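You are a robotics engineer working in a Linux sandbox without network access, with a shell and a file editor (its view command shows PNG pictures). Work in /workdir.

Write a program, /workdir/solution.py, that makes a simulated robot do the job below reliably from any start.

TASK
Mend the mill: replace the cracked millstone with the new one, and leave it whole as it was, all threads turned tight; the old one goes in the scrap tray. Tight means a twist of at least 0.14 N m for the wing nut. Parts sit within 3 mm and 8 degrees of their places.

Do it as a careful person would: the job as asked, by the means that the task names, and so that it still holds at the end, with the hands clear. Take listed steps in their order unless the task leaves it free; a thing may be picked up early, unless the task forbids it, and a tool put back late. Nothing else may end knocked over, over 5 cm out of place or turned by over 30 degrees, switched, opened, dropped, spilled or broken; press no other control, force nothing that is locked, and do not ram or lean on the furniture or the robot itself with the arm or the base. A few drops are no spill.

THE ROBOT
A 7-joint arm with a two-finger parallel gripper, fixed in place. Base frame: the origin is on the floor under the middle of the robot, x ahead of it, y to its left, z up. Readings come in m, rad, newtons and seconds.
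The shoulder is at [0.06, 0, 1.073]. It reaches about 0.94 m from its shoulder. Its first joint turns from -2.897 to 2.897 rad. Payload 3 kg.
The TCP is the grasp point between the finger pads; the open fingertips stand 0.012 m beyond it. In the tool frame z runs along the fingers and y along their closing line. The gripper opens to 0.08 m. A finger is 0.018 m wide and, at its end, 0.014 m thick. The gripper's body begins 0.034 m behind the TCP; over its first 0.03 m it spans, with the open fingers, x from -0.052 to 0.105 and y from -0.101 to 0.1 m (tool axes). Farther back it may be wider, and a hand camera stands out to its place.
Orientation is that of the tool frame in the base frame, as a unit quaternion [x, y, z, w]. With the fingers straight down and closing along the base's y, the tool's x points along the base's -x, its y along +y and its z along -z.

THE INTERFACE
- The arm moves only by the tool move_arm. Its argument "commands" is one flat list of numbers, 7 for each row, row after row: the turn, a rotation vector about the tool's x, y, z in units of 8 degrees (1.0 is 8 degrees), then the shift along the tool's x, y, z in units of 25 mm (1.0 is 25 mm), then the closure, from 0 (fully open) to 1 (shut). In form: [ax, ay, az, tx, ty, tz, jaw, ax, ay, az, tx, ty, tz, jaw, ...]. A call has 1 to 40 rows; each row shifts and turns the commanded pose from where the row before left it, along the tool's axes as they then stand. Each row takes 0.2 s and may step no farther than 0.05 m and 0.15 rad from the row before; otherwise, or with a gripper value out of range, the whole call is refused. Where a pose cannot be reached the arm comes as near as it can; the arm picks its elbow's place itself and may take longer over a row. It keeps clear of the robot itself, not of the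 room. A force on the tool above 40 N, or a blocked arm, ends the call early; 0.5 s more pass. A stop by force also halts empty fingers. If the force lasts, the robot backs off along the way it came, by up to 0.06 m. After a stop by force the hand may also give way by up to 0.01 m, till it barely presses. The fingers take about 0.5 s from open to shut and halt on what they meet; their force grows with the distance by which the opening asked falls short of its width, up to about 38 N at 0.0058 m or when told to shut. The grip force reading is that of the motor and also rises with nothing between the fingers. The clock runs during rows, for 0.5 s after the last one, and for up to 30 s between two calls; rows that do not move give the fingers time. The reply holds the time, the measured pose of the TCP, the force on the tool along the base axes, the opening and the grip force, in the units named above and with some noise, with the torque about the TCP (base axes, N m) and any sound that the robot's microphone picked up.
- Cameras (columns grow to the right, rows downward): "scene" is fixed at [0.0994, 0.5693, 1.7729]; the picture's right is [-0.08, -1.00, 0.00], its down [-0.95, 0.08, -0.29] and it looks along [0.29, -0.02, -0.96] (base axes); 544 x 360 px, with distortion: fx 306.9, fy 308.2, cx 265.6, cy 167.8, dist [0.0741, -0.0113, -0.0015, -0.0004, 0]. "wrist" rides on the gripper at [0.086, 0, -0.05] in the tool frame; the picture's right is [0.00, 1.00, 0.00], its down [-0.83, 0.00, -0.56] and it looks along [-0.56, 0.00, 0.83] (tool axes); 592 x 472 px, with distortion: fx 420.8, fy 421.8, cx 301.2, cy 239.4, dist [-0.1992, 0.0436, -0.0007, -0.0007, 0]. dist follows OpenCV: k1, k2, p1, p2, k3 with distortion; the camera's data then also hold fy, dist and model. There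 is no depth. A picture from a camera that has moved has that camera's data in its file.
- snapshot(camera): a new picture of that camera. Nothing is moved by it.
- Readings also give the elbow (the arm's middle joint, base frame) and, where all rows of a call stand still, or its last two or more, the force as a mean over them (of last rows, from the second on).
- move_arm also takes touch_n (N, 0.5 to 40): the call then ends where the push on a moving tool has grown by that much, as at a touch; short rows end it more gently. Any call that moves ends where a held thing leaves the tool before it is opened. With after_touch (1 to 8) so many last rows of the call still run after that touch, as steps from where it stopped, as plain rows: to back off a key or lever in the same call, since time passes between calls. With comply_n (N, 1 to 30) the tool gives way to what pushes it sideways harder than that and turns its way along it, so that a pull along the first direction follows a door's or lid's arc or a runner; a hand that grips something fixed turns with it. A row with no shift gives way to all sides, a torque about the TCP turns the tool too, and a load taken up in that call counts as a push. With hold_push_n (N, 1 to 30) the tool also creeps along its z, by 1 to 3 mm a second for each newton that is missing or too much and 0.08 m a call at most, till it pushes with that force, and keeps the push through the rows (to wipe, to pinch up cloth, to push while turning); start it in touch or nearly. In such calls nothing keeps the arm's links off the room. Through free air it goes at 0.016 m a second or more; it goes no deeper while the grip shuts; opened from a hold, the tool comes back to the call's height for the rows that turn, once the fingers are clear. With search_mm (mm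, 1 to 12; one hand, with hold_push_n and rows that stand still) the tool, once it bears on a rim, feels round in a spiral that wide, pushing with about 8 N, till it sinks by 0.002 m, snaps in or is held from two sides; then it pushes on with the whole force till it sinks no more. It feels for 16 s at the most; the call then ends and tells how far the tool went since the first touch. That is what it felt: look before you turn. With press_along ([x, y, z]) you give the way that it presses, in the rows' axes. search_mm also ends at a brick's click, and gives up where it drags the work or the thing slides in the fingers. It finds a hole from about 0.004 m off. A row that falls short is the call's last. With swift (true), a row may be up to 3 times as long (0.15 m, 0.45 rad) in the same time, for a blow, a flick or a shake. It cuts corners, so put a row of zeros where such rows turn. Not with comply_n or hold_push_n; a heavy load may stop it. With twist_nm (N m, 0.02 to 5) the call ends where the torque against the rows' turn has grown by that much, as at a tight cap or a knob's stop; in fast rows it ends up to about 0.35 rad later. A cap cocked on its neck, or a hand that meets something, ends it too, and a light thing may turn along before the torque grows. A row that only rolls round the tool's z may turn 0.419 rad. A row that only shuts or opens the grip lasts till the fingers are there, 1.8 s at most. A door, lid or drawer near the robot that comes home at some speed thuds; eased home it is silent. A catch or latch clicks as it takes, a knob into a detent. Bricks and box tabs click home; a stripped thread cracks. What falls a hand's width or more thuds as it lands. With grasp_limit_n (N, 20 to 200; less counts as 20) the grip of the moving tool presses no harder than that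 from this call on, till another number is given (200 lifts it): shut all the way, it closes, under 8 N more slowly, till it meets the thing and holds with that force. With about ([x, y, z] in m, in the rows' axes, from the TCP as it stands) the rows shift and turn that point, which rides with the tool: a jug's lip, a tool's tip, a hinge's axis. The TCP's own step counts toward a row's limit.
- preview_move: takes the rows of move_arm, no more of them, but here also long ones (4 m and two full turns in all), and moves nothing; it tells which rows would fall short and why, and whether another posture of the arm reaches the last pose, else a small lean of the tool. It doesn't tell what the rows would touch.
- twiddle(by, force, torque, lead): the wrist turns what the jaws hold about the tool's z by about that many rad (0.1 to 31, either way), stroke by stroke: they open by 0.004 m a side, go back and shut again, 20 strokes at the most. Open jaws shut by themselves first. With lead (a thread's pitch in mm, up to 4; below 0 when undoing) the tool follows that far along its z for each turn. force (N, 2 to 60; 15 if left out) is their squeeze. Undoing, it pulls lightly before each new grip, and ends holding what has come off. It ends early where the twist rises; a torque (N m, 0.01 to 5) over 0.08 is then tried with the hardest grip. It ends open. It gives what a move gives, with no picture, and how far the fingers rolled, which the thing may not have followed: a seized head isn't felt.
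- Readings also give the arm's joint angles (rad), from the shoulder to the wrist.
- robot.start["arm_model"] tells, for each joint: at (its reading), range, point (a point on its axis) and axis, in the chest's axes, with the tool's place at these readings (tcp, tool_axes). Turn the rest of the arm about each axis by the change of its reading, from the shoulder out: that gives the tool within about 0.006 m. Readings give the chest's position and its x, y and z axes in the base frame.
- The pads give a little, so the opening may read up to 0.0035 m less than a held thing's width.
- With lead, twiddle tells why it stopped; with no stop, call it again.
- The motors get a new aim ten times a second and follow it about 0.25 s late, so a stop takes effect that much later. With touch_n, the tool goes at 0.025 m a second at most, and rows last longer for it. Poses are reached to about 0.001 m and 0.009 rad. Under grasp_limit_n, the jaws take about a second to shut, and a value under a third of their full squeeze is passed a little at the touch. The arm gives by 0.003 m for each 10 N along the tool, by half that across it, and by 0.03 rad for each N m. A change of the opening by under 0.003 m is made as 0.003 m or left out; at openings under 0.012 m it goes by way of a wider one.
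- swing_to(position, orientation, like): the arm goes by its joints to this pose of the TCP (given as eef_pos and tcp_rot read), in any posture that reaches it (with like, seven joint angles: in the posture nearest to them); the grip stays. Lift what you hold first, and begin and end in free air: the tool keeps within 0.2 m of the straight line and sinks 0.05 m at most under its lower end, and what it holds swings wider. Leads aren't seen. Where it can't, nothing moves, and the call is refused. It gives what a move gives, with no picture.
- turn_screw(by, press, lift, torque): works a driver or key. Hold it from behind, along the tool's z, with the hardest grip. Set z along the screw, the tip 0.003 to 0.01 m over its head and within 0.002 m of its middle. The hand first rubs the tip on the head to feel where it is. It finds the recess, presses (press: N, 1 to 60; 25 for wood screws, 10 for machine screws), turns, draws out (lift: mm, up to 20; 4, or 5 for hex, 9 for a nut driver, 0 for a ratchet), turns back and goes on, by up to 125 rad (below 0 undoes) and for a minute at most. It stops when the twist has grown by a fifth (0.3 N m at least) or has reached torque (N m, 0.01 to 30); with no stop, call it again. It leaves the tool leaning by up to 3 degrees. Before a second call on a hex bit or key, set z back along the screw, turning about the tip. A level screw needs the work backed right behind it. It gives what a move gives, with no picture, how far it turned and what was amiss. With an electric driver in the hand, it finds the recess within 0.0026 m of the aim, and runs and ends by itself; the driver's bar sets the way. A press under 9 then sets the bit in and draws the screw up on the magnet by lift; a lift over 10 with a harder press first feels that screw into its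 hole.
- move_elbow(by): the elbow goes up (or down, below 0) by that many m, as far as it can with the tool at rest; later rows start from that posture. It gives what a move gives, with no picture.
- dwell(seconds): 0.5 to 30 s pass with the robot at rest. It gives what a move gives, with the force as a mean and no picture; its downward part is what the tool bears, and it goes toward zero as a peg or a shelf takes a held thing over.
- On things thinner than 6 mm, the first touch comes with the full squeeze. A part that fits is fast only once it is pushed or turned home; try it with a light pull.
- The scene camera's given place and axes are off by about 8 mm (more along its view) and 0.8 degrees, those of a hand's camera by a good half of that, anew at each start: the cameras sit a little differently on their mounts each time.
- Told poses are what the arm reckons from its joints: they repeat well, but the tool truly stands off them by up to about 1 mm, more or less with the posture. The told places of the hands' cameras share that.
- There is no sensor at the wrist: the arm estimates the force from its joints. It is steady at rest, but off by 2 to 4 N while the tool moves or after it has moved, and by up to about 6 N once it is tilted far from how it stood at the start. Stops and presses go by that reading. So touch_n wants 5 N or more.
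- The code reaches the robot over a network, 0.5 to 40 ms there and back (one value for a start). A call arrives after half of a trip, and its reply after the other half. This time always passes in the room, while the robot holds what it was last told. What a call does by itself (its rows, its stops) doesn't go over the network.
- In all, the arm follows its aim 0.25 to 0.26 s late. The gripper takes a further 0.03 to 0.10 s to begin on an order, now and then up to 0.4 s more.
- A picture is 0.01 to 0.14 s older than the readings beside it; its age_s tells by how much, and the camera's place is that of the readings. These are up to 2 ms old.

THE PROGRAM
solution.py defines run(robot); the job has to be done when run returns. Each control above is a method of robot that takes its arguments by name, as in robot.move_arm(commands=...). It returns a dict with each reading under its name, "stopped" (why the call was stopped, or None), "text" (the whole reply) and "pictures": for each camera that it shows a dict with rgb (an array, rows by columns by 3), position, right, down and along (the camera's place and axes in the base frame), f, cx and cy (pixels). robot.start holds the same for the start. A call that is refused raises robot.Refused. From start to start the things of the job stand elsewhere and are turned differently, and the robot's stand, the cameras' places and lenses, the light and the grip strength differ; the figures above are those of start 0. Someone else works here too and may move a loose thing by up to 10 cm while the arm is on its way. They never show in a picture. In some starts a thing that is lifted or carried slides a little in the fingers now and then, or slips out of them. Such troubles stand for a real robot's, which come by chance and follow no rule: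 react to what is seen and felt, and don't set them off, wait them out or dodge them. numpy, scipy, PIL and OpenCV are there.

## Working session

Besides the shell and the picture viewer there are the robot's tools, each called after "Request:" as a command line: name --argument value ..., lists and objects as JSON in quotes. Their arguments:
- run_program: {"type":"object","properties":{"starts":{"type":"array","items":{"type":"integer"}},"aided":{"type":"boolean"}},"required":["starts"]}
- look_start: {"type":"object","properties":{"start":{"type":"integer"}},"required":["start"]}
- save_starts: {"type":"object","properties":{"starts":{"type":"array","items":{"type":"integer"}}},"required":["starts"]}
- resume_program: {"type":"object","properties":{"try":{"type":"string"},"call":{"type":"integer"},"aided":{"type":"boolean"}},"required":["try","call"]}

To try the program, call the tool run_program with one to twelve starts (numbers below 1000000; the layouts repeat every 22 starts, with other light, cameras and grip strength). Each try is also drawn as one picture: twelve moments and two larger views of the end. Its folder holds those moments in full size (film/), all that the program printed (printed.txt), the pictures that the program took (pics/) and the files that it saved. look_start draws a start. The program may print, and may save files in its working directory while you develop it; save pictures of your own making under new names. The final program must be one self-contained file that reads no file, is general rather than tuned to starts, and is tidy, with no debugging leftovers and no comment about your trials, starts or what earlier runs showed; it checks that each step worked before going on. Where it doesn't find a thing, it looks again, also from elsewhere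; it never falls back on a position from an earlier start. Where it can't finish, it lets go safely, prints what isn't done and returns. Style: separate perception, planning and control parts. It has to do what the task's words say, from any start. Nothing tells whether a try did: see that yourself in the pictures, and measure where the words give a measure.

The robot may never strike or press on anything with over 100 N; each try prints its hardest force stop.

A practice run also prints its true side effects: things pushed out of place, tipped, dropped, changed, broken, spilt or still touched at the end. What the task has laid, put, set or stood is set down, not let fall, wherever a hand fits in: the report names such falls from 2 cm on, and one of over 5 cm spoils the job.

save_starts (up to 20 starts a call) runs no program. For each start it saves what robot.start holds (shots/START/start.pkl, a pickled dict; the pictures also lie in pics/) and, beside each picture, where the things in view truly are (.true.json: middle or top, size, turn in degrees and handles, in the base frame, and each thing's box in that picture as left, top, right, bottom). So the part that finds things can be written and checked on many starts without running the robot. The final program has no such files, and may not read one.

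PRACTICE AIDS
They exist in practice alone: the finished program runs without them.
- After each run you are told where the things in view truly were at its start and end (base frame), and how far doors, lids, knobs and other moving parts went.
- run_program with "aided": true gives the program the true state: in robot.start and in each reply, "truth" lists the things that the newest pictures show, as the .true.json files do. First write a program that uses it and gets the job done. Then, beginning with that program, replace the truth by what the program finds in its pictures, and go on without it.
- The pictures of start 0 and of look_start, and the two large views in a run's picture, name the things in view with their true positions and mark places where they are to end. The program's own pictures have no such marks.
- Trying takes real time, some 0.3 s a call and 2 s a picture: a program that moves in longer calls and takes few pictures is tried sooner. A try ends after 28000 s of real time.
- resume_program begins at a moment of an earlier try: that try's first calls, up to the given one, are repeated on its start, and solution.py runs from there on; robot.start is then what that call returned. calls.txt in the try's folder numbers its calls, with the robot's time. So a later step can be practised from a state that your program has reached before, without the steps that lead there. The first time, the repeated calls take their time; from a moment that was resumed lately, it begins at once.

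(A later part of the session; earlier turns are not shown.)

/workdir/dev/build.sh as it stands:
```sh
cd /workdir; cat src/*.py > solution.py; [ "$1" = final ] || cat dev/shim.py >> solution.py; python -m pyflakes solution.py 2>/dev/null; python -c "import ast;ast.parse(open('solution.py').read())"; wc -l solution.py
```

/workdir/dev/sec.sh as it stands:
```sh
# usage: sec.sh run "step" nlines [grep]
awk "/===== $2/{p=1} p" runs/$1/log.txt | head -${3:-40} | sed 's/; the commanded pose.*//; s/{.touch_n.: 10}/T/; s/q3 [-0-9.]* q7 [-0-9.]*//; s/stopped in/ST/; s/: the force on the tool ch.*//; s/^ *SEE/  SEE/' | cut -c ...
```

Request:
run_program --starts '[114,115,116,117,118,119,120,121,122,123,124,125]'

```text
start 114: the program ran to its end; ended at 794 s after 651 calls; force stops 0; side effects: none; picture: runs/055_start114/film.png
truly, at the start (base frame, m): seed mill foot middle [0.454, 0.696, 0.815], turned -26.0 degrees; new millstone middle [0.52, 0.505, 0.75], turned -23.0 degrees; runner stone middle [0.454, 0.696, 0.856], turned -26.0 degrees; mill crank middle [0.491, 0.678, 0.887], turned -26.0 degrees; wing nut middle [0.454, 0.696, 0.888], turned -26.0 degrees; cracked millstone middle [0.454, 0.696, 0.832], turned -26.0 degrees; scrap tray top [0.749, 0.34, 0.744], turned -45.0 degrees
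truly, at the end (base frame, m): seed mill foot middle [0.453, 0.695, 0.815], turned -26.0 degrees; new millstone middle [0.453, 0.694, 0.832], turned -147.0 degrees; runner stone middle [0.452, 0.695, 0.856], turned -27.0 degrees; mill crank middle [0.489, 0.675, 0.887], turned -29.0 degrees; wing nut middle [0.453, 0.695, 0.888], turned -161.0 degrees; cracked millstone middle [0.75, 0.338, 0.754], turned 73.0 degrees; scrap tray top [0.75, 0.34, 0.744], turned -45.0 degrees
The mill is mended.

start 115: the program ran to its end; ended at 793 s after 662 calls; force stops 0; side effects: none; picture: runs/055_start115/film.png
truly, at the start (base frame, m): seed mill foot middle [0.741, 0.37, 0.815], turned -78.0 degrees; new millstone middle [0.555, 0.643, 0.75], turned 118.0 degrees; runner stone middle [0.741, 0.37, 0.856], turned -78.0 degrees; mill crank middle [0.75, 0.329, 0.887], turned -78.0 degrees; wing nut middle [0.741, 0.37, 0.888], turned -78.0 degrees; cracked millstone middle [0.741, 0.37, 0.832], turned -78.0 degrees; scrap tray top [0.67, 0.16, 0.744], turned -90.0 degrees
truly, at the end (base frame, m): seed mill foot middle [0.741, 0.37, 0.815], turned -78.0 degrees; new millstone middle [0.74, 0.369, 0.832], turned 102.0 degrees; runner stone middle [0.741, 0.37, 0.856], turned -77.0 degrees; mill crank middle [0.749, 0.329, 0.887], turned -80.0 degrees; wing nut middle [0.741, 0.37, 0.888], turned 167.0 degrees; cracked millstone middle [0.669, 0.159, 0.754], turned 171.0 degrees; scrap tray top [0.67, 0.16, 0.744], turned -90.0 degrees
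The mill is mended.

start 116: the program ran to its end; ended at 804 s after 640 calls; force stops 0; side effects: none; picture: runs/055_start116/film.png
truly, at the start (base frame, m): seed mill foot middle [0.765, 0.05, 0.815], turned -89.0 degrees; new millstone middle [0.564, 0.172, 0.75], turned -165.0 degrees; runner stone middle [0.765, 0.05, 0.856], turned -89.0 degrees; mill crank middle [0.766, 0.008, 0.887], turned -89.0 degrees; wing nut middle [0.765, 0.05, 0.888], turned -89.0 degrees; cracked millstone middle [0.765, 0.05, 0.832], turned -89.0 degrees; scrap tray top [0.67, -0.19, 0.744], turned -90.0 degrees
truly, at the end (base frame, m): seed mill foot middle [0.765, 0.05, 0.815], turned -89.0 degrees; new millstone middle [0.765, 0.051, 0.832], turned 150.0 degrees; runner stone middle [0.765, 0.051, 0.856], turned -88.0 degrees; mill crank middle [0.764, 0.009, 0.887], turned -92.0 degrees; wing nut middle [0.765, 0.05, 0.888], turned -39.0 degrees; cracked millstone middle [0.666, -0.191, 0.754], turned -155.0 degrees; scrap tray top [0.67, -0.19, 0.744], turned -90.0 degrees
fit the crank: the crank is not where it was
The mill is mended.

start 117: the program ran to its end; ended at 992 s after 749 calls; force stops 0; side effects: none; picture: runs/055_start117/film.png
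truly, at the start (base frame, m): seed mill foot middle [0.659, -0.001, 0.815], turned -128.0 degrees; new millstone middle [0.853, 0.245, 0.75], turned 55.0 degrees; runner stone middle [0.659, -0.001, 0.856], turned -128.0 degrees; mill crank middle [0.634, -0.034, 0.887], turned -128.0 degrees; wing nut middle [0.659, -0.001, 0.888], turned -128.0 degrees; cracked millstone middle [0.659, -0.001, 0.832], turned -128.0 degrees; scrap tray top [0.77, -0.24, 0.744], turned -90.0 degrees
truly, at the end (base frame, m): seed mill foot middle [0.659, 0.0, 0.815], turned -128.0 degrees; new millstone middle [0.66, -0.001, 0.832], turned -67.0 degrees; runner stone middle [0.66, 0.0, 0.856], turned -127.0 degrees; mill crank middle [0.634, -0.033, 0.887], turned -128.0 degrees; wing nut middle [0.659, 0.0, 0.888], turned 137.0 degrees; cracked millstone middle [0.771, -0.238, 0.754], turned 40.0 degrees; scrap tray top [0.77, -0.24, 0.744], turned -90.0 degrees
fit the crank: the crank has shifted between the fingers
fit the crank: the crank has shifted between the fingers
screw on the wing nut: the fingers missed the wing nut
The mill is mended.

start 118: the program ran to its end; ended at 770 s after 629 calls; force stops 0; side effects: none; picture: runs/055_start118/film.png
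truly, at the start (base frame, m): seed mill foot middle [0.765, -0.109, 0.815], turned -87.0 degrees; new millstone middle [0.481, 0.23, 0.75], turned -72.0 degrees; runner stone middle [0.765, -0.109, 0.856], turned -87.0 degrees; mill crank middle [0.768, -0.151, 0.887], turned -87.0 degrees; wing nut middle [0.765, -0.109, 0.888], turned -87.0 degrees; cracked millstone middle [0.765, -0.109, 0.832], turned -87.0 degrees; scrap tray top [0.586, 0.024, 0.744], turned 95.0 degrees; scrap tray middle [0.586, 0.024, 0.752], turned 95.0 degrees
truly, at the end (base frame, m): seed mill foot middle [0.765, -0.109, 0.815], turned -87.0 degrees; new millstone middle [0.764, -0.109, 0.832], turned 152.0 degrees; runner stone middle [0.765, -0.108, 0.856], turned -87.0 degrees; mill crank middle [0.766, -0.15, 0.887], turned -89.0 degrees; wing nut middle [0.765, -0.109, 0.888], turned -51.0 degrees; cracked millstone middle [0.583, 0.025, 0.754], turned 150.0 degrees; scrap tray top [0.586, 0.024, 0.744], turned 95.0 degrees
The mill is mended.

start 119: the program ran to its end; ended at 812 s after 657 calls; force stops 0; side effects: none; picture: runs/055_start119/film.png
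truly, at the start (base frame, m): seed mill foot middle [0.577, -0.018, 0.815], turned -51.0 degrees; new millstone middle [0.742, 0.203, 0.75], turned 59.0 degrees; runner stone middle [0.577, -0.018, 0.856], turned -51.0 degrees; mill crank middle [0.604, -0.05, 0.887], turned -51.0 degrees; wing nut middle [0.577, -0.018, 0.888], turned -51.0 degrees; cracked millstone middle [0.577, -0.018, 0.832], turned -51.0 degrees; scrap tray top [0.77, -0.24, 0.744], turned -90.0 degrees
truly, at the end (base frame, m): seed mill foot middle [0.577, -0.018, 0.815], turned -51.0 degrees; new millstone middle [0.578, -0.018, 0.832], turned 9.0 degrees; runner stone middle [0.577, -0.017, 0.856], turned -50.0 degrees; mill crank middle [0.604, -0.05, 0.887], turned -51.0 degrees; wing nut middle [0.577, -0.018, 0.888], turned 136.0 degrees; cracked millstone middle [0.773, -0.238, 0.754], turned -67.0 degrees; scrap tray top [0.77, -0.24, 0.744], turned -90.0 degrees
The mill is mended.

start 120: the program ran to its end; ended at 770 s after 641 calls; force stops 0; side effects: none; picture: runs/055_start120/film.png
truly, at the start (base frame, m): seed mill foot middle [0.497, 0.44, 0.815], turned -54.0 degrees; new millstone middle [0.49, 0.715, 0.75], turned 39.0 degrees; runner stone middle [0.497, 0.44, 0.856], turned -54.0 degrees; mill crank middle [0.521, 0.406, 0.887], turned -54.0 degrees; wing nut middle [0.497, 0.44, 0.888], turned -54.0 degrees; cracked millstone middle [0.497, 0.44, 0.832], turned -54.0 degrees; scrap tray top [0.785, 0.304, 0.744], turned -45.0 degrees
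truly, at the end (base frame, m): seed mill foot middle [0.497, 0.44, 0.815], turned -54.0 degrees; new millstone middle [0.497, 0.44, 0.832], turned 6.0 degrees; runner stone middle [0.496, 0.44, 0.856], turned -54.0 degrees; mill crank middle [0.52, 0.405, 0.887], turned -57.0 degrees; wing nut middle [0.497, 0.44, 0.888], turned -175.0 degrees; cracked millstone middle [0.785, 0.306, 0.754], turned 87.0 degrees; scrap tray top [0.785, 0.304, 0.744], turned -45.0 degrees
The mill is mended.

start 121: the program ran to its end; ended at 771 s after 620 calls; force stops 0; side effects: none; picture: runs/055_start121/film.png
truly, at the start (base frame, m): seed mill foot middle [0.548, -0.055, 0.815], turned -85.0 degrees; new millstone middle [0.647, 0.105, 0.75], turned -176.0 degrees; runner stone middle [0.548, -0.055, 0.856], turned -85.0 degrees; mill crank middle [0.552, -0.097, 0.887], turned -85.0 degrees; wing nut middle [0.548, -0.055, 0.888], turned -85.0 degrees; cracked millstone middle [0.548, -0.055, 0.832], turned -85.0 degrees; scrap tray top [0.67, -0.34, 0.744], turned -90.0 degrees
truly, at the end (base frame, m): seed mill foot middle [0.548, -0.055, 0.815], turned -86.0 degrees; new millstone middle [0.547, -0.056, 0.832], turned 94.0 degrees; runner stone middle [0.548, -0.055, 0.856], turned -86.0 degrees; mill crank middle [0.55, -0.097, 0.887], turned -88.0 degrees; wing nut middle [0.548, -0.055, 0.888], turned -50.0 degrees; cracked millstone middle [0.671, -0.339, 0.754], turned 39.0 degrees; scrap tray top [0.67, -0.34, 0.744], turned -90.0 degrees
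The mill is mended.

start 122: the program ran to its end; ended at 808 s after 651 calls; force stops 0; side effects: none; picture: runs/055_start122/film.png
truly, at the start (base frame, m): seed mill foot middle [0.624, -0.007, 0.815], turned -73.0 degrees; new millstone middle [0.58, 0.202, 0.75], turned 64.0 degrees; runner stone middle [0.624, -0.007, 0.856], turned -73.0 degrees; mill crank middle [0.637, -0.047, 0.887], turned -73.0 degrees; wing nut middle [0.624, -0.007, 0.888], turned -73.0 degrees; cracked millstone middle [0.624, -0.007, 0.832], turned -73.0 degrees; scrap tray top [0.67, -0.24, 0.744], turned -90.0 degrees
truly, at the end (base frame, m): seed mill foot middle [0.624, -0.008, 0.815], turned -73.0 degrees; new millstone middle [0.624, -0.007, 0.832], turned -13.0 degrees; runner stone middle [0.623, -0.007, 0.856], turned -70.0 degrees; mill crank middle [0.636, -0.047, 0.887], turned -74.0 degrees; wing nut middle [0.624, -0.008, 0.888], turned -44.0 degrees; cracked millstone middle [0.67, -0.24, 0.754], turned -174.0 degrees; scrap tray top [0.67, -0.24, 0.744], turned -90.0 degrees
fit the runner: something keeps the fingers off the runner
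The mill is mended.

start 123: the program ran to its end; ended at 803 s after 639 calls; force stops 0; side effects: none; picture: runs/055_start123/film.png
truly, at the start (base frame, m): seed mill foot middle [0.519, 0.456, 0.815], turned -66.0 degrees; new millstone middle [0.318, 0.696, 0.75], turned -99.0 degrees; runner stone middle [0.519, 0.456, 0.856], turned -66.0 degrees; mill crank middle [0.536, 0.417, 0.887], turned -66.0 degrees; wing nut middle [0.519, 0.456, 0.888], turned -66.0 degrees; cracked millstone middle [0.519, 0.456, 0.832], turned -66.0 degrees; scrap tray top [0.75, 0.339, 0.744], turned -45.0 degrees
truly, at the end (base frame, m): seed mill foot middle [0.519, 0.456, 0.815], turned -66.0 degrees; new millstone middle [0.52, 0.456, 0.832], turned 174.0 degrees; runner stone middle [0.519, 0.456, 0.856], turned -66.0 degrees; mill crank middle [0.536, 0.418, 0.887], turned -67.0 degrees; wing nut middle [0.519, 0.456, 0.888], turned -176.0 degrees; cracked millstone middle [0.751, 0.34, 0.754], turned 94.0 degrees; scrap tray top [0.75, 0.339, 0.744], turned -45.0 degrees
The mill is mended.

start 124: the program ran to its end; ended at 776 s after 647 calls; force stops 0; side effects: none; picture: runs/055_start124/film.png
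truly, at the start (base frame, m): seed mill foot middle [0.528, 0.572, 0.815], turned -76.0 degrees; new millstone middle [0.303, 0.519, 0.75], turned 79.0 degrees; runner stone middle [0.528, 0.572, 0.856], turned -76.0 degrees; mill crank middle [0.538, 0.531, 0.887], turned -76.0 degrees; wing nut middle [0.528, 0.572, 0.888], turned -76.0 degrees; cracked millstone middle [0.528, 0.572, 0.832], turned -76.0 degrees; scrap tray top [0.679, 0.339, 0.744], turned -45.0 degrees
truly, at the end (base frame, m): seed mill foot middle [0.527, 0.572, 0.815], turned -76.0 degrees; new millstone middle [0.528, 0.571, 0.832], turned 44.0 degrees; runner stone middle [0.527, 0.572, 0.856], turned -76.0 degrees; mill crank middle [0.536, 0.532, 0.887], turned -78.0 degrees; wing nut middle [0.527, 0.572, 0.888], turned -172.0 degrees; cracked millstone middle [0.679, 0.34, 0.754], turned 62.0 degrees; scrap tray top [0.679, 0.339, 0.744], turned -45.0 degrees
The mill is mended.

start 125: the program ran to its end; ended at 814 s after 640 calls; force stops 0; side effects: none; picture: runs/055_start125/film.png
truly, at the start (base frame, m): seed mill foot middle [0.614, 0.547, 0.815], turned -31.0 degrees; new millstone middle [0.415, 0.669, 0.75], turned -178.0 degrees; runner stone middle [0.614, 0.547, 0.856], turned -31.0 degrees; mill crank middle [0.65, 0.526, 0.887], turned -31.0 degrees; wing nut middle [0.614, 0.547, 0.888], turned -31.0 degrees; cracked millstone middle [0.614, 0.547, 0.832], turned -31.0 degrees; scrap tray top [0.785, 0.375, 0.744], turned -45.0 degrees
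truly, at the end (base frame, m): seed mill foot middle [0.613, 0.547, 0.815], turned -31.0 degrees; new millstone middle [0.614, 0.547, 0.832], turned -92.0 degrees; runner stone middle [0.613, 0.548, 0.856], turned -30.0 degrees; mill crank middle [0.649, 0.526, 0.887], turned -32.0 degrees; wing nut middle [0.613, 0.547, 0.888], turned -2.0 degrees; cracked millstone middle [0.787, 0.374, 0.754], turned 82.0 degrees; scrap tray top [0.785, 0.375, 0.744], turned -45.0 degrees
The mill is mended.
```

```bash
cd /workdir; cmp solution.py dev/final_b.py && echo same; bash dev/build.sh
```

```text
same
1871 solution.py
```

Request:
run_program --starts '[117,122]' --aided true

```text
start 117: the program ran to its end; ended at 783 s after 632 calls; force stops 0; side effects: none; picture: runs/056_start117/film.png
truly, at the start (base frame, m): seed mill foot middle [0.659, -0.001, 0.815], turned -128.0 degrees; new millstone middle [0.853, 0.245, 0.75], turned 55.0 degrees; runner stone middle [0.659, -0.001, 0.856], turned -128.0 degrees; mill crank middle [0.634, -0.034, 0.887], turned -128.0 degrees; wing nut middle [0.659, -0.001, 0.888], turned -128.0 degrees; cracked millstone middle [0.659, -0.001, 0.832], turned -128.0 degrees; scrap tray top [0.77, -0.24, 0.744], turned -90.0 degrees
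truly, at the end (base frame, m): seed mill foot middle [0.659, 0.0, 0.815], turned -128.0 degrees; new millstone middle [0.66, 0.0, 0.832], turned -68.0 degrees; runner stone middle [0.66, 0.0, 0.856], turned -128.0 degrees; mill crank middle [0.633, -0.032, 0.887], turned -130.0 degrees; wing nut middle [0.659, 0.0, 0.888], turned -44.0 degrees; cracked millstone middle [0.771, -0.239, 0.754], turned 39.0 degrees; scrap tray top [0.77, -0.24, 0.744], turned -90.0 degrees
The mill is mended.

start 122: the program ran to its end; ended at 772 s after 630 calls; force stops 0; side effects: none; picture: runs/056_start122/film.png
truly, at the start (base frame, m): seed mill foot middle [0.624, -0.007, 0.815], turned -73.0 degrees; new millstone middle [0.58, 0.202, 0.75], turned 64.0 degrees; runner stone middle [0.624, -0.007, 0.856], turned -73.0 degrees; mill crank middle [0.637, -0.047, 0.887], turned -73.0 degrees; wing nut middle [0.624, -0.007, 0.888], turned -73.0 degrees; cracked millstone middle [0.624, -0.007, 0.832], turned -73.0 degrees; scrap tray top [0.67, -0.24, 0.744], turned -90.0 degrees
truly, at the end (base frame, m): seed mill foot middle [0.624, -0.008, 0.815], turned -73.0 degrees; new millstone middle [0.624, -0.007, 0.832], turned -13.0 degrees; runner stone middle [0.624, -0.007, 0.856], turned -71.0 degrees; mill crank middle [0.636, -0.047, 0.887], turned -75.0 degrees; wing nut middle [0.624, -0.008, 0.888], turned 138.0 degrees; cracked millstone middle [0.67, -0.24, 0.754], turned 58.0 degrees; scrap tray top [0.67, -0.24, 0.744], turned -90.0 degrees
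The mill is mended.
```

```bash
cd /workdir; bash dev/build.sh final; cmp solution.py dev/final_b.py && echo same; ls runs/055_start117/pics | head -5; ls runs/055_start117/pics/*.png | wc -l; ls runs/055_start122/pics/*.png | wc -l; python - <<'E'
import cv2,glob,numpy as np
for s,a,b,out in ((117,34,70,'a'),(122,26,44,'b')):
    fs=sorted(glob.glob(f'runs/055_start{s}/pics/*wrist.png'))[a:b]
    ims=[]
    for f in fs:
        im=cv2.resize(cv2.imread(f),(296,236),interpolation=cv2.INTER_AREA);cv2.putText(im,f.split('/')[-1],(3,14),0,.45,(0,255,255),1);ims.append(im)
    while len(ims)%6:ims.append(np.zeros_like(ims[0]))
    cv2.imwrite(f'dev/{out}.png',np.vstack([np.hstack(ims[i:i+6]) for i in range(0,len(ims),6)]))
E
```

```text
1789 solution.py
same
000_scene.json
000_scene.png
000_wrist.json
000_wrist.png
002_wrist.json
76
59
```

View /workdir/dev/a.png

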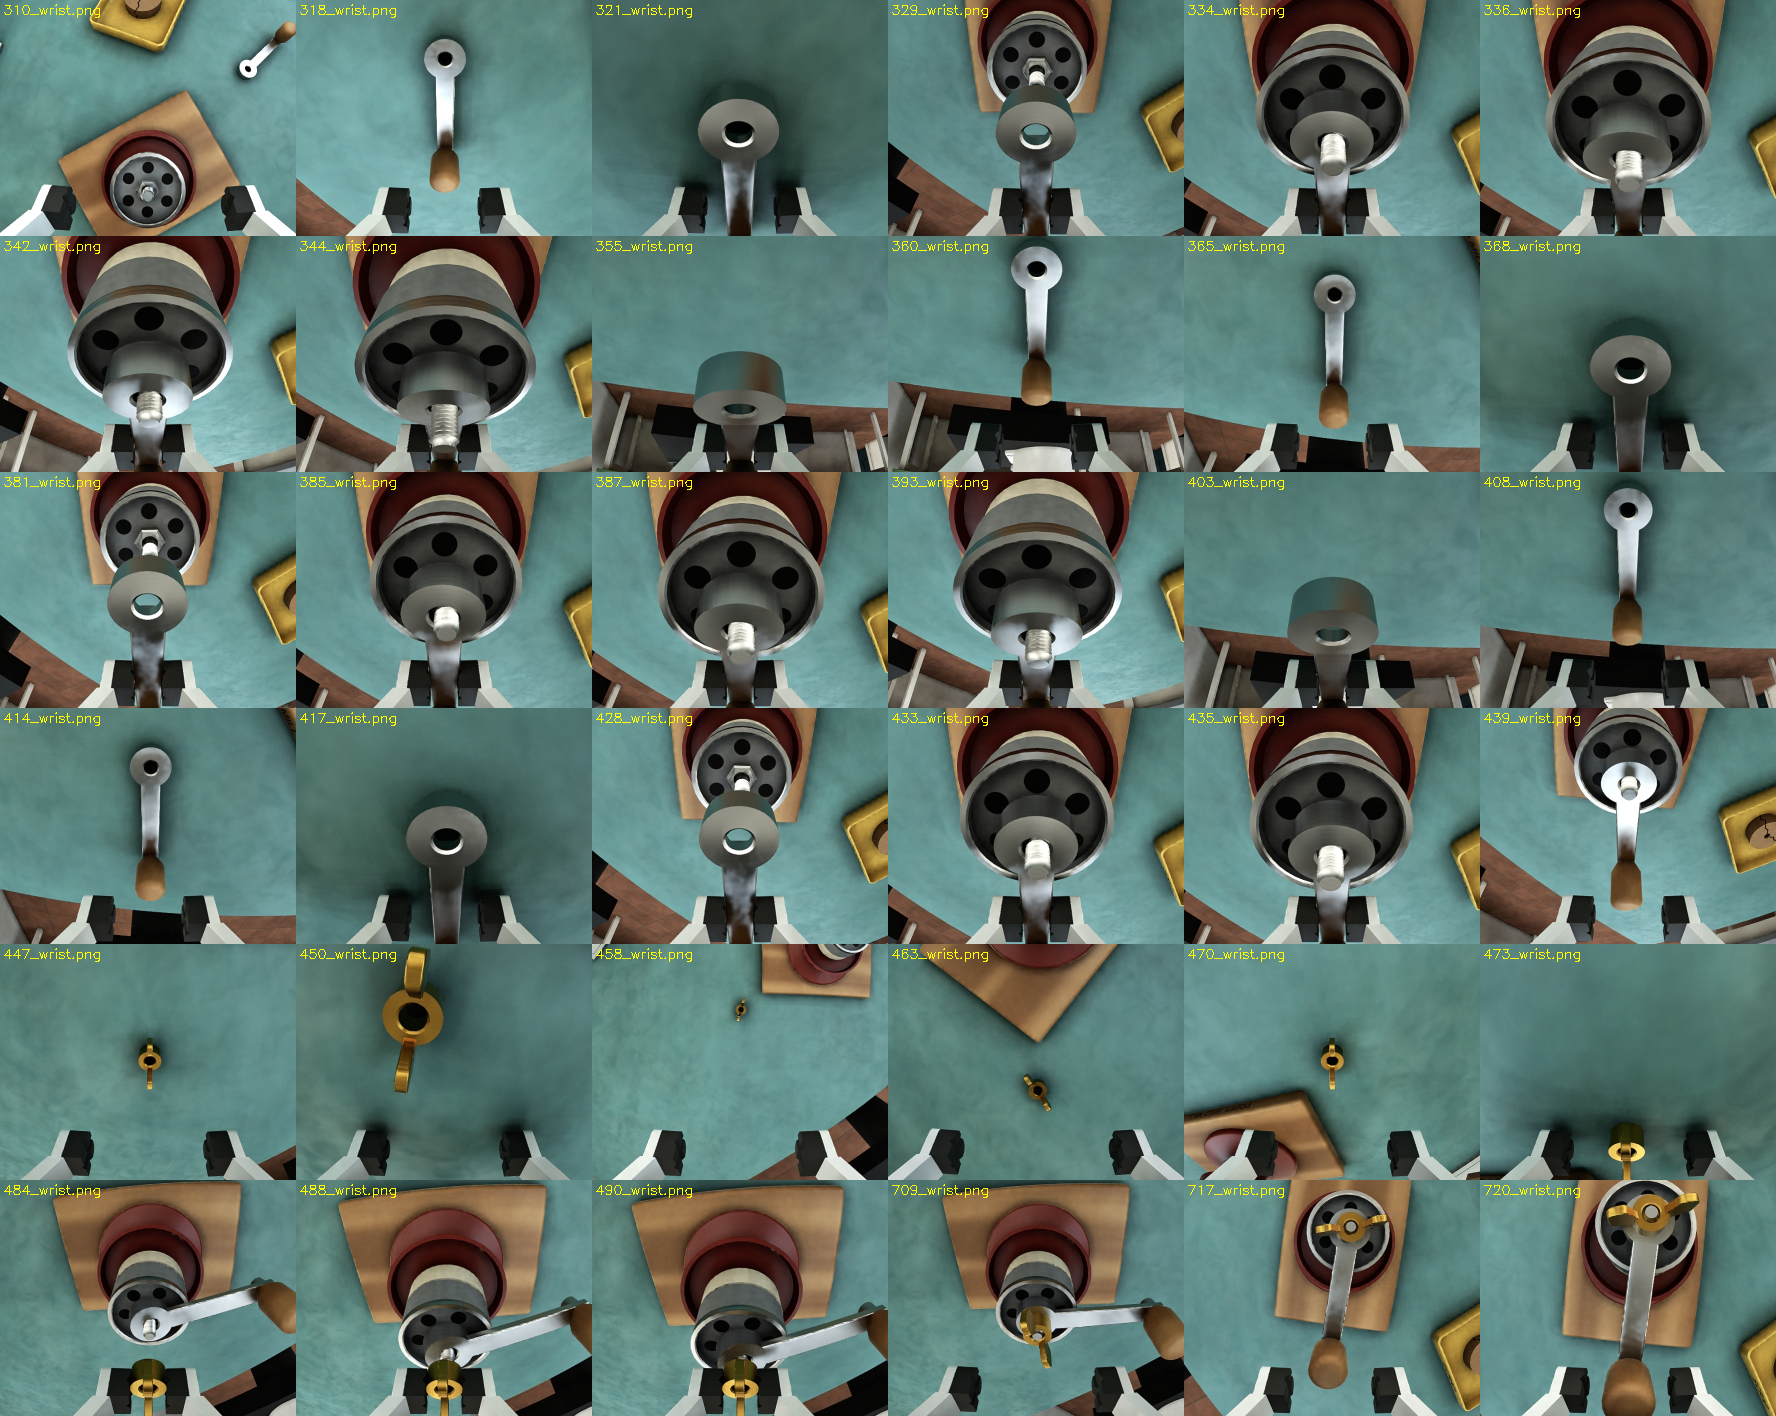

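View /workdir/dev/b.png

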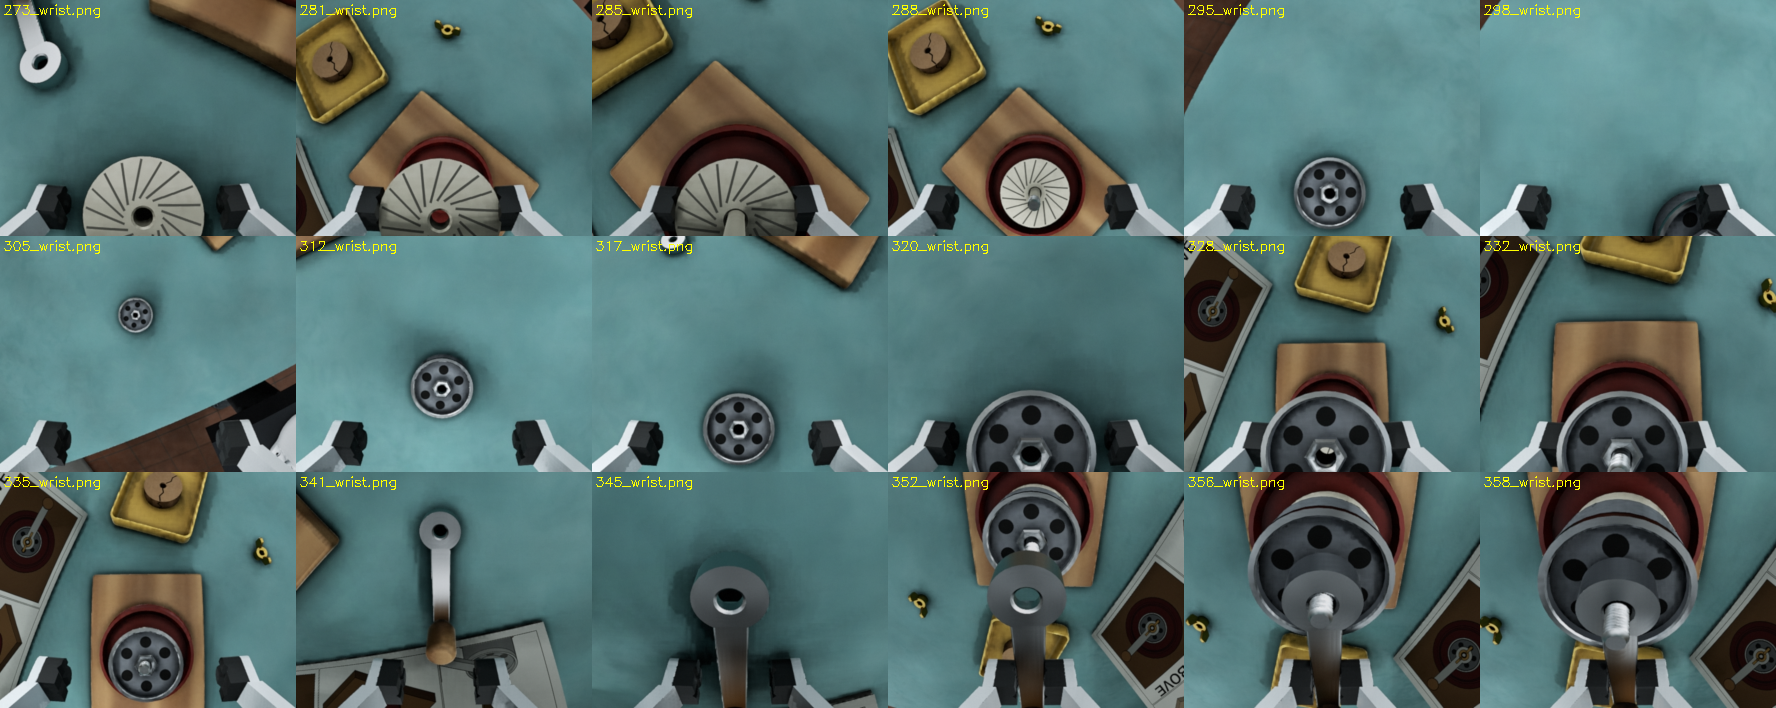

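```bash
cd /workdir; cat dev/th.py; python dev/th.py 04 05 | cut -c1-170; for r in runs/053_start76 runs/056_start122 runs/056_start117; do bash dev/sec.sh ${r#runs/} "fit the crank" 60 "SEE crank|hold_push|touch" | cut -c1-210 | tail -14; echo; done
```

```text
import re,sys,glob,numpy as np
for f in sorted(sum([glob.glob('/workdir/runs/%s*/log.txt'%a) for a in sys.argv[1:]],[])):
    t=open(f).read();o=f[14:-8]
    for sec in t.split('===== ')[1:]:
        if not sec.startswith(('fit','screw')):continue
        o+=' | '+sec[4:14].split('\n')[0].replace('the ','')+':';mill=None
        for l in sec.split('\n'):
            m=re.search(r'SEE (.*?) q\S+ \[(\S+) (\S+) (\S+)\]',l)
            if m and m[1]=='mill':mill=np.array(m.groups()[1:],float);o+=' /'
            elif m and 'slip' in l and mill is not None:
                d=np.array(m.groups()[1:],float)-mill
                if np.hypot(*d[:2])<6:o+=' %.0f'%d[2]+('?' if 'REJ' in l else '')
            if '#####' in l:o+=' X'
    print(o)
040_start51
041_start59
042_start51
043_start49
044_start50 | new st: / 87 82 | runner: X / 102 | crank: / 124 | w on w: X X / 144
044_start51 | new st: X / 82 | runner: / 102 | crank: / 131 130 128 X 174 / 128 129 128 130 X 174 / 124 | w on w: / 148 144
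044_start52 | new st: / 87 88 84 | runner: / 102 | crank: / 124 | w on w: / 144
044_start53 | new st: / 87 82 | runner: / 102 | crank: / 124 | w on w: / 148 148 150 149 148 149 149 148 150 148 150 150 149 X 173 / 148 149 149 149 148 150 148 150 149 1
044_start54 | new st: / 88 88 82 | runner: X / 103 | crank: X / 124 | w on w: / 148 149 144
044_start59 | new st: / 87 82 | runner: / 134 135 113 114 103 | crank: / 124 | w on w: / 148 143
045_start49
046_start51
047_start51
048_start51 | new st: / 82 | runner: / 147 102 | crank: / 131 132 124 | w on w: / 144
048_start53 | new st: / 141 87 82 | runner: / 148 102 | crank: / 124 | w on w: / 148 144
048_start55 | new st: / 82 | runner: / 103 | crank: / 124 | w on w: / 144
048_start56 | new st: / 82 | runner: / 102 | crank: X X X X X X X X X X / 124 | w on w: / 143
048_start57 | new st: / 88 82 | runner: / 102 | crank: / 129 126 | w on w: / 144
048_start58 | new st: / 87 87 82 | runner: / 102 | crank: X / 124 | w on w: / 144
049_start56 | crank: X / 124 | w on w: / 144
051_start66 | new st: / 87 82 | runner: / 102 | crank: / 124 | w on w: / 144
051_start67 | new st: / 87 86 88 87 88 87 86 82 | runner: / 102 | crank: / 129 125 | w on w: X X / 143
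051_start68 | new st: / 82 | runner: / 103 | crank: / 124 | w on w: / 144
051_start69 | new st: / 88 88 82 | runner: / 102 | crank: / 124 | w on w: / 144
051_start70 | new st: / 88 83 | runner: / 102 | crank: X / 124 | w on w: / 146 144
051_start71 | new st: / 87 87 88 82 | runner: / 102 | crank: / 125 | w on w: / 143
052_start72 | new st: / 88 87 88 87 87 87 82 | runner: / 102 | crank: / 124 | w on w: / 143
052_start73 | new st: / 87 88 88 87 82 | runner: X / 102 | crank: X / 124 | w on w: / 144
052_start74 | new st: / 82 | runner: / 149 103 | crank: / 124 | w on w: / 144
052_start75 | new st: X X / 141 87 88 83 | runner: / 134 102 | crank: X X / 125 | w on w: / 144
052_start76 | new st: / 88 88 82 | runner: X X X X X X X X X X X X X X X X
052_start77 | new st: / 82 | runner: / 102 | crank: / 124 | w on w: / 148 143
053_start73 | new st: / 141 82 | runner: / 102 | crank: / 124 | w on w: / 143
053_start76 | new st: / 82 | runner: / 102 | crank: / 130 126 | w on w: / 143
053_start77 | new st: / 82 | runner: / 102 | crank: / 124 | w on w: / 143
053_start78 | new st: / 82 | runner: / 102 | crank: / 124 | w on w: / 144
056_start117 | new st: / 82 | runner: / 102 | crank: / 128 125 | w on w: / 149 144
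056_start122 | new st: / 82 | runner: / 102 | crank: / 130 125 | w on w: / 148 144
  SEE crank q0.89 [594.9 274.6 740.0] yaw[-68.4] tilt[0.7] ERR [-1.0 0.7 -0.3] yaw [-0.4] truetilt 0  
  SEE crank q0.74 [594.5 274.3 739.0] yaw[-68.4] tilt[0.8] ERR [-1.3 0.4 -1.5] yaw [-0.4] truetilt 0  
  SEE crank q0.88 [495.4 440.2 913.8] yaw[-54.5] tilt[0.7] ERR [-1.4 0.7 -0.9] yaw [-0.5] truetilt 1 slip [0.5 -0.7 1.0] [0.5 -0.2 -0.1] 
  SEE crank q0.75 [495.5 440.9 870.2] yaw[-54.5] tilt[5.6] ERR [-1.1 0.4 -0.9] yaw [-0.5] truetilt 5 slip [0.9 -0.6 -3.5] [0.7 5.1 0.4] 
c299 t442.2 move_10{'hold_push_n': 6, 'search_mm': 2.5, 'press_along': [-0.008144214131290486, -0.011552955374661823, 0.9999000955086936]} p[522.7 400.7 874.4] g13.4 F[1, 1, 2
  SEE crank q0.83 [495.0 440.4 865.4] yaw[-55.6] tilt[7.8] ERR [-1.1 0.7 -0.5] yaw [-0.6] truetilt 7 slip [1.4 -0.5 -6.0] [0.8 7.8 0.3] 
  SEE crank q0.84 [494.7 441.1 867.0] yaw[-47.5] tilt[11.3] ERR [-1.8 0.5 -0.6] yaw [0.5] truetilt 11  

  SEE crank q0.85 [685.3 184.8 739.4] yaw[-20.1] tilt[0.2] ERR [0.4 -0.6 -0.7] yaw [-0.1] truetilt 0  
  SEE crank q0.75 [685.6 184.2 739.2] yaw[-20.1] tilt[0.1] ERR [0.5 -1.1 -0.9] yaw [-0.1] truetilt 0  
  SEE crank q0.85 [623.7 -8.1 914.4] yaw[-72.2] tilt[0.4] ERR [0.6 -0.7 -0.8] yaw [-0.2] truetilt 0 slip [-0.1 0.1 1.0] [0.1 -0.0 0.0] 
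  SEE crank q0.83 [624.9 -7.4 869.6] yaw[-71.6] tilt[4.1] ERR [0.5 -0.3 -1.4] yaw [0.4] truetilt 4 slip [0.8 0.2 -2.1] [0.0 3.7 -0.8] 
c286 t440.4 move_10{'hold_push_n': 6, 'search_mm': 2.5, 'press_along': [-0.0067703237142231806, -0.0024766551762393034, 0.9999740141103386]} p[638.4 -53.3 875.3] g13.3 F[0, -2
  SEE crank q0.87 [624.1 -7.7 864.6] yaw[-72.0] tilt[5.6] ERR [0.4 -0.3 -0.6] yaw [-0.0] truetilt 5 slip [1.0 -0.2 -5.2] [-0.0 6.7 -0.7] 
  SEE crank q0.84 [623.2 -6.6 867.6] yaw[-67.8] tilt[12.0] ERR [-0.5 0.2 -0.6] yaw [0.2] truetilt 11  

  SEE crank q0.92 [582.9 -195.1 739.4] yaw[-114.9] tilt[0.5] ERR [0.2 0.2 -0.8] yaw [0.1] truetilt 0  
  SEE crank q0.70 [582.5 -195.0 739.1] yaw[-114.5] tilt[0.4] ERR [0.1 0.3 -1.0] yaw [0.5] truetilt 0  
  SEE crank q0.92 [659.8 0.2 913.3] yaw[-127.7] tilt[0.3] ERR [-0.4 0.3 -0.6] yaw [0.3] truetilt 1 slip [-0.1 -0.3 1.4] [0.1 -0.1 0.3] 
  SEE crank q0.86 [659.1 1.1 867.8] yaw[-127.7] tilt[3.9] ERR [-0.2 0.0 -1.1] yaw [0.3] truetilt 4 slip [0.0 -0.4 -1.5] [0.3 3.3 0.1] 
c293 t440.0 move_10{'hold_push_n': 6, 'search_mm': 2.5, 'press_along': [-0.01164788352116479, -0.003509964900350997, 0.9999260007399927]} p[630.2 -36.5 875.0] g13.4 F[0, 1, 0]
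  SEE crank q0.82 [658.9 1.2 864.8] yaw[-127.6] tilt[6.9] ERR [-1.0 0.3 -1.4] yaw [0.4] truetilt 7 slip [0.4 -0.4 -4.7] [0.2 6.7 -0.0] 
  SEE crank q0.79 [659.5 0.8 867.0] yaw[-123.9] tilt[11.5] ERR [-0.4 -0.3 -0.7] yaw [0.1] truetilt 11  
```

Request:
run_program --starts '[126,127,128,129,132,133,134,135,136,137,20,21]'

```text
start 126: the program ran to its end; ended at 749 s after 623 calls; force stops 0; side effects: none; picture: runs/057_start126/film.png
truly, at the start (base frame, m): seed mill foot middle [0.551, 0.528, 0.815], turned -69.0 degrees; new millstone middle [0.304, 0.677, 0.75], turned 20.0 degrees; runner stone middle [0.551, 0.528, 0.856], turned -69.0 degrees; mill crank middle [0.566, 0.488, 0.887], turned -69.0 degrees; wing nut middle [0.551, 0.528, 0.888], turned -69.0 degrees; cracked millstone middle [0.551, 0.528, 0.832], turned -69.0 degrees; scrap tray top [0.749, 0.34, 0.744], turned -45.0 degrees
truly, at the end (base frame, m): seed mill foot middle [0.552, 0.528, 0.815], turned -69.0 degrees; new millstone middle [0.552, 0.528, 0.832], turned -10.0 degrees; runner stone middle [0.552, 0.529, 0.856], turned -68.0 degrees; mill crank middle [0.566, 0.489, 0.887], turned -71.0 degrees; wing nut middle [0.552, 0.528, 0.888], turned -175.0 degrees; cracked millstone middle [0.752, 0.339, 0.754], turned 66.0 degrees; scrap tray top [0.75, 0.34, 0.744], turned -45.0 degrees
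The mill is mended.

start 127: the program ran to its end; ended at 766 s after 636 calls; force stops 0; side effects: none; picture: runs/057_start127/film.png
truly, at the start (base frame, m): seed mill foot middle [0.626, 0.09, 0.815], turned -106.0 degrees; new millstone middle [0.491, 0.271, 0.75], turned -29.0 degrees; runner stone middle [0.626, 0.09, 0.856], turned -106.0 degrees; mill crank middle [0.614, 0.049, 0.887], turned -106.0 degrees; wing nut middle [0.626, 0.09, 0.888], turned -106.0 degrees; cracked millstone middle [0.626, 0.09, 0.832], turned -106.0 degrees; scrap tray top [0.67, -0.24, 0.744], turned -90.0 degrees
truly, at the end (base frame, m): seed mill foot middle [0.626, 0.089, 0.815], turned -106.0 degrees; new millstone middle [0.626, 0.089, 0.832], turned -167.0 degrees; runner stone middle [0.626, 0.09, 0.856], turned -105.0 degrees; mill crank middle [0.613, 0.05, 0.887], turned -108.0 degrees; wing nut middle [0.626, 0.089, 0.888], turned 148.0 degrees; cracked millstone middle [0.671, -0.239, 0.754], turned 37.0 degrees; scrap tray top [0.67, -0.24, 0.744], turned -90.0 degrees
The mill is mended.

start 128: the program ran to its end; ended at 777 s after 649 calls; force stops 0; side effects: none; picture: runs/057_start128/film.png
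truly, at the start (base frame, m): seed mill foot middle [0.758, 0.057, 0.815], turned -93.0 degrees; new millstone middle [0.575, 0.21, 0.75], turned 128.0 degrees; runner stone middle [0.758, 0.057, 0.856], turned -93.0 degrees; mill crank middle [0.755, 0.016, 0.887], turned -93.0 degrees; wing nut middle [0.758, 0.057, 0.888], turned -93.0 degrees; cracked millstone middle [0.758, 0.057, 0.832], turned -93.0 degrees; scrap tray top [0.67, -0.19, 0.744], turned -90.0 degrees
truly, at the end (base frame, m): seed mill foot middle [0.757, 0.056, 0.815], turned -93.0 degrees; new millstone middle [0.757, 0.056, 0.832], turned 86.0 degrees; runner stone middle [0.757, 0.057, 0.856], turned -92.0 degrees; mill crank middle [0.753, 0.015, 0.887], turned -96.0 degrees; wing nut middle [0.757, 0.056, 0.888], turned 142.0 degrees; cracked millstone middle [0.668, -0.189, 0.754], turned 177.0 degrees; scrap tray top [0.67, -0.19, 0.744], turned -90.0 degrees
The mill is mended.

start 129: the program ran to its end; ended at 789 s after 642 calls; force stops 0; side effects: none; picture: runs/057_start129/film.png
truly, at the start (base frame, m): seed mill foot middle [0.589, 0.002, 0.815], turned -21.0 degrees; new millstone middle [0.539, 0.226, 0.75], turned 97.0 degrees; runner stone middle [0.589, 0.002, 0.856], turned -21.0 degrees; mill crank middle [0.628, -0.013, 0.887], turned -21.0 degrees; wing nut middle [0.589, 0.002, 0.888], turned -21.0 degrees; cracked millstone middle [0.589, 0.002, 0.832], turned -21.0 degrees; scrap tray top [0.67, -0.24, 0.744], turned -90.0 degrees
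truly, at the end (base frame, m): seed mill foot middle [0.588, 0.002, 0.815], turned -21.0 degrees; new millstone middle [0.589, 0.002, 0.832], turned 98.0 degrees; runner stone middle [0.588, 0.003, 0.856], turned -20.0 degrees; mill crank middle [0.627, -0.013, 0.887], turned -22.0 degrees; wing nut middle [0.588, 0.002, 0.888], turned -44.0 degrees; cracked millstone middle [0.671, -0.24, 0.754], turned 100.0 degrees; scrap tray top [0.67, -0.24, 0.744], turned -90.0 degrees
fit the crank: the crank is not where it was
The mill is mended.

start 132: the program ran to its end; ended at 867 s after 696 calls; force stops 0; side effects: none; picture: runs/057_start132/film.png
truly, at the start (base frame, m): seed mill foot middle [0.405, 0.573, 0.815], turned -33.0 degrees; new millstone middle [0.168, 0.645, 0.75], turned 131.0 degrees; runner stone middle [0.405, 0.573, 0.856], turned -33.0 degrees; mill crank middle [0.44, 0.55, 0.887], turned -33.0 degrees; wing nut middle [0.405, 0.573, 0.888], turned -33.0 degrees; cracked millstone middle [0.405, 0.573, 0.832], turned -33.0 degrees; scrap tray top [0.679, 0.41, 0.744], turned -45.0 degrees
truly, at the end (base frame, m): seed mill foot middle [0.406, 0.572, 0.815], turned -33.0 degrees; new millstone middle [0.406, 0.573, 0.832], turned 87.0 degrees; runner stone middle [0.405, 0.573, 0.856], turned -31.0 degrees; mill crank middle [0.441, 0.55, 0.887], turned -34.0 degrees; wing nut middle [0.406, 0.572, 0.888], turned -5.0 degrees; cracked millstone middle [0.681, 0.412, 0.754], turned 100.0 degrees; scrap tray top [0.679, 0.41, 0.744], turned -45.0 degrees
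fit the crank: the crank slipped out of the fingers
fit the crank: the crank is not where it was
The mill is mended.

start 133: the program ran to its end; ended at 800 s after 644 calls; force stops 0; side effects: none; picture: runs/057_start133/film.png
truly, at the start (base frame, m): seed mill foot middle [0.588, 0.545, 0.815], turned -70.0 degrees; new millstone middle [0.417, 0.471, 0.75], turned 19.0 degrees; runner stone middle [0.588, 0.545, 0.856], turned -70.0 degrees; mill crank middle [0.603, 0.506, 0.887], turned -70.0 degrees; wing nut middle [0.588, 0.545, 0.888], turned -70.0 degrees; cracked millstone middle [0.588, 0.545, 0.832], turned -70.0 degrees; scrap tray top [0.785, 0.375, 0.744], turned -45.0 degrees
truly, at the end (base frame, m): seed mill foot middle [0.589, 0.546, 0.815], turned -70.0 degrees; new millstone middle [0.589, 0.546, 0.832], turned 169.0 degrees; runner stone middle [0.589, 0.546, 0.856], turned -69.0 degrees; mill crank middle [0.603, 0.507, 0.887], turned -71.0 degrees; wing nut middle [0.589, 0.546, 0.888], turned -176.0 degrees; cracked millstone middle [0.786, 0.378, 0.754], turned 61.0 degrees; scrap tray top [0.785, 0.375, 0.744], turned -45.0 degrees
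The mill is mended.

start 134: the program ran to its end; ended at 772 s after 643 calls; force stops 0; side effects: none; picture: runs/057_start134/film.png
truly, at the start (base frame, m): seed mill foot middle [0.691, -0.045, 0.815], turned -23.0 degrees; new millstone middle [0.6, 0.109, 0.75], turned 90.0 degrees; runner stone middle [0.691, -0.045, 0.856], turned -23.0 degrees; mill crank middle [0.73, -0.061, 0.887], turned -23.0 degrees; wing nut middle [0.691, -0.045, 0.888], turned -23.0 degrees; cracked millstone middle [0.691, -0.045, 0.832], turned -23.0 degrees; scrap tray top [0.67, -0.34, 0.744], turned -90.0 degrees
truly, at the end (base frame, m): seed mill foot middle [0.692, -0.045, 0.815], turned -23.0 degrees; new millstone middle [0.692, -0.044, 0.832], turned 97.0 degrees; runner stone middle [0.691, -0.045, 0.856], turned -21.0 degrees; mill crank middle [0.729, -0.062, 0.887], turned -25.0 degrees; wing nut middle [0.692, -0.045, 0.888], turned 136.0 degrees; cracked millstone middle [0.671, -0.341, 0.754], turned -34.0 degrees; scrap tray top [0.67, -0.34, 0.744], turned -90.0 degrees
The mill is mended.

start 135: the program ran to its end; ended at 746 s after 625 calls; force stops 0; side effects: none; picture: runs/057_start135/film.png
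truly, at the start (base frame, m): seed mill foot middle [0.5, 0.505, 0.815], turned 19.0 degrees; new millstone middle [0.226, 0.505, 0.75], turned -65.0 degrees; runner stone middle [0.5, 0.505, 0.856], turned 19.0 degrees; mill crank middle [0.54, 0.518, 0.887], turned 19.0 degrees; wing nut middle [0.5, 0.505, 0.888], turned 19.0 degrees; cracked millstone middle [0.5, 0.505, 0.832], turned 19.0 degrees; scrap tray top [0.679, 0.34, 0.744], turned -45.0 degrees
truly, at the end (base frame, m): seed mill foot middle [0.499, 0.505, 0.815], turned 19.0 degrees; new millstone middle [0.499, 0.505, 0.832], turned 78.0 degrees; runner stone middle [0.499, 0.505, 0.856], turned 19.0 degrees; mill crank middle [0.539, 0.518, 0.887], turned 18.0 degrees; wing nut middle [0.5, 0.505, 0.888], turned -177.0 degrees; cracked millstone middle [0.677, 0.341, 0.754], turned -173.0 degrees; scrap tray top [0.679, 0.34, 0.744], turned -45.0 degrees
The mill is mended.

start 136: the program ran to its end; ended at 946 s after 742 calls; force stops 0; side effects: none; picture: runs/057_start136/film.png
truly, at the start (base frame, m): seed mill foot middle [0.454, 0.696, 0.815], turned -26.0 degrees; new millstone middle [0.521, 0.505, 0.75], turned -23.0 degrees; runner stone middle [0.454, 0.696, 0.856], turned -26.0 degrees; mill crank middle [0.491, 0.678, 0.887], turned -26.0 degrees; wing nut middle [0.454, 0.696, 0.888], turned -26.0 degrees; cracked millstone middle [0.454, 0.696, 0.832], turned -26.0 degrees; scrap tray top [0.75, 0.339, 0.744], turned -45.0 degrees
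truly, at the end (base frame, m): seed mill foot middle [0.453, 0.695, 0.815], turned -26.0 degrees; new millstone middle [0.454, 0.695, 0.832], turned -27.0 degrees; runner stone middle [0.452, 0.696, 0.856], turned -26.0 degrees; mill crank middle [0.49, 0.676, 0.887], turned -28.0 degrees; wing nut middle [0.453, 0.695, 0.888], turned 21.0 degrees; cracked millstone middle [0.749, 0.34, 0.754], turned 72.0 degrees; scrap tray top [0.75, 0.339, 0.744], turned -45.0 degrees
fit the new stone: the new stone is not where it was
fit the crank: the crank has shifted between the fingers
fit the crank: the mill is not where it was
The mill is mended.

start 137: the program ran to its end; ended at 790 s after 637 calls; force stops 0; side effects: none; picture: runs/057_start137/film.png
truly, at the start (base frame, m): seed mill foot middle [0.741, 0.37, 0.815], turned -78.0 degrees; new millstone middle [0.555, 0.643, 0.75], turned 118.0 degrees; runner stone middle [0.741, 0.37, 0.856], turned -78.0 degrees; mill crank middle [0.75, 0.329, 0.887], turned -78.0 degrees; wing nut middle [0.741, 0.37, 0.888], turned -78.0 degrees; cracked millstone middle [0.741, 0.37, 0.832], turned -78.0 degrees; scrap tray top [0.67, 0.16, 0.744], turned -90.0 degrees
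truly, at the end (base frame, m): seed mill foot middle [0.741, 0.37, 0.815], turned -78.0 degrees; new millstone middle [0.74, 0.37, 0.832], turned 102.0 degrees; runner stone middle [0.741, 0.371, 0.856], turned -76.0 degrees; mill crank middle [0.749, 0.329, 0.887], turned -80.0 degrees; wing nut middle [0.741, 0.37, 0.888], turned 165.0 degrees; cracked millstone middle [0.666, 0.163, 0.754], turned 104.0 degrees; scrap tray top [0.67, 0.16, 0.744], turned -90.0 degrees
The mill is mended.

start 20: the program ran to its end; ended at 927 s after 716 calls; force stops 0; side effects: none; picture: runs/057_start20/film.png
truly, at the start (base frame, m): seed mill foot middle [0.719, 0.098, 0.815], turned -94.0 degrees; new millstone middle [0.576, 0.247, 0.75], turned 84.0 degrees; runner stone middle [0.719, 0.098, 0.856], turned -94.0 degrees; mill crank middle [0.716, 0.056, 0.887], turned -94.0 degrees; wing nut middle [0.719, 0.098, 0.888], turned -94.0 degrees; cracked millstone middle [0.719, 0.098, 0.832], turned -94.0 degrees; scrap tray top [0.663, -0.096, 0.744], turned -4.0 degrees
truly, at the end (base frame, m): seed mill foot middle [0.718, 0.097, 0.815], turned -94.0 degrees; new millstone middle [0.718, 0.097, 0.832], turned 85.0 degrees; runner stone middle [0.718, 0.098, 0.856], turned -93.0 degrees; mill crank middle [0.713, 0.056, 0.887], turned -97.0 degrees; wing nut middle [0.718, 0.097, 0.888], turned -35.0 degrees; cracked millstone middle [0.662, -0.1, 0.754], turned -87.0 degrees; scrap tray top [0.663, -0.096, 0.744], turned -4.0 degrees
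put the cracked stone in the scrap tray: the cracked stone slipped out of the fingers
screw on the wing nut: the wing nut slipped out of the fingers
screw on the wing nut: the wing nut slipped out of the fingers
The mill is mended.

start 21: the program ran to its end; ended at 769 s after 635 calls; force stops 0; side effects: none; picture: runs/057_start21/film.png
truly, at the start (base frame, m): seed mill foot middle [0.696, -0.138, 0.815], turned -89.0 degrees; new millstone middle [0.727, 0.212, 0.75], turned -115.0 degrees; runner stone middle [0.696, -0.138, 0.856], turned -89.0 degrees; mill crank middle [0.696, -0.18, 0.887], turned -89.0 degrees; wing nut middle [0.696, -0.138, 0.888], turned -89.0 degrees; cracked millstone middle [0.696, -0.138, 0.832], turned -89.0 degrees; scrap tray top [0.67, -0.39, 0.744], turned -90.0 degrees
truly, at the end (base frame, m): seed mill foot middle [0.696, -0.138, 0.815], turned -90.0 degrees; new millstone middle [0.696, -0.139, 0.832], turned -150.0 degrees; runner stone middle [0.696, -0.138, 0.856], turned -90.0 degrees; mill crank middle [0.696, -0.18, 0.887], turned -91.0 degrees; wing nut middle [0.696, -0.138, 0.888], turned 124.0 degrees; cracked millstone middle [0.669, -0.391, 0.754], turned 31.0 degrees; scrap tray top [0.67, -0.39, 0.744], turned -90.0 degrees
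The mill is mended.
```

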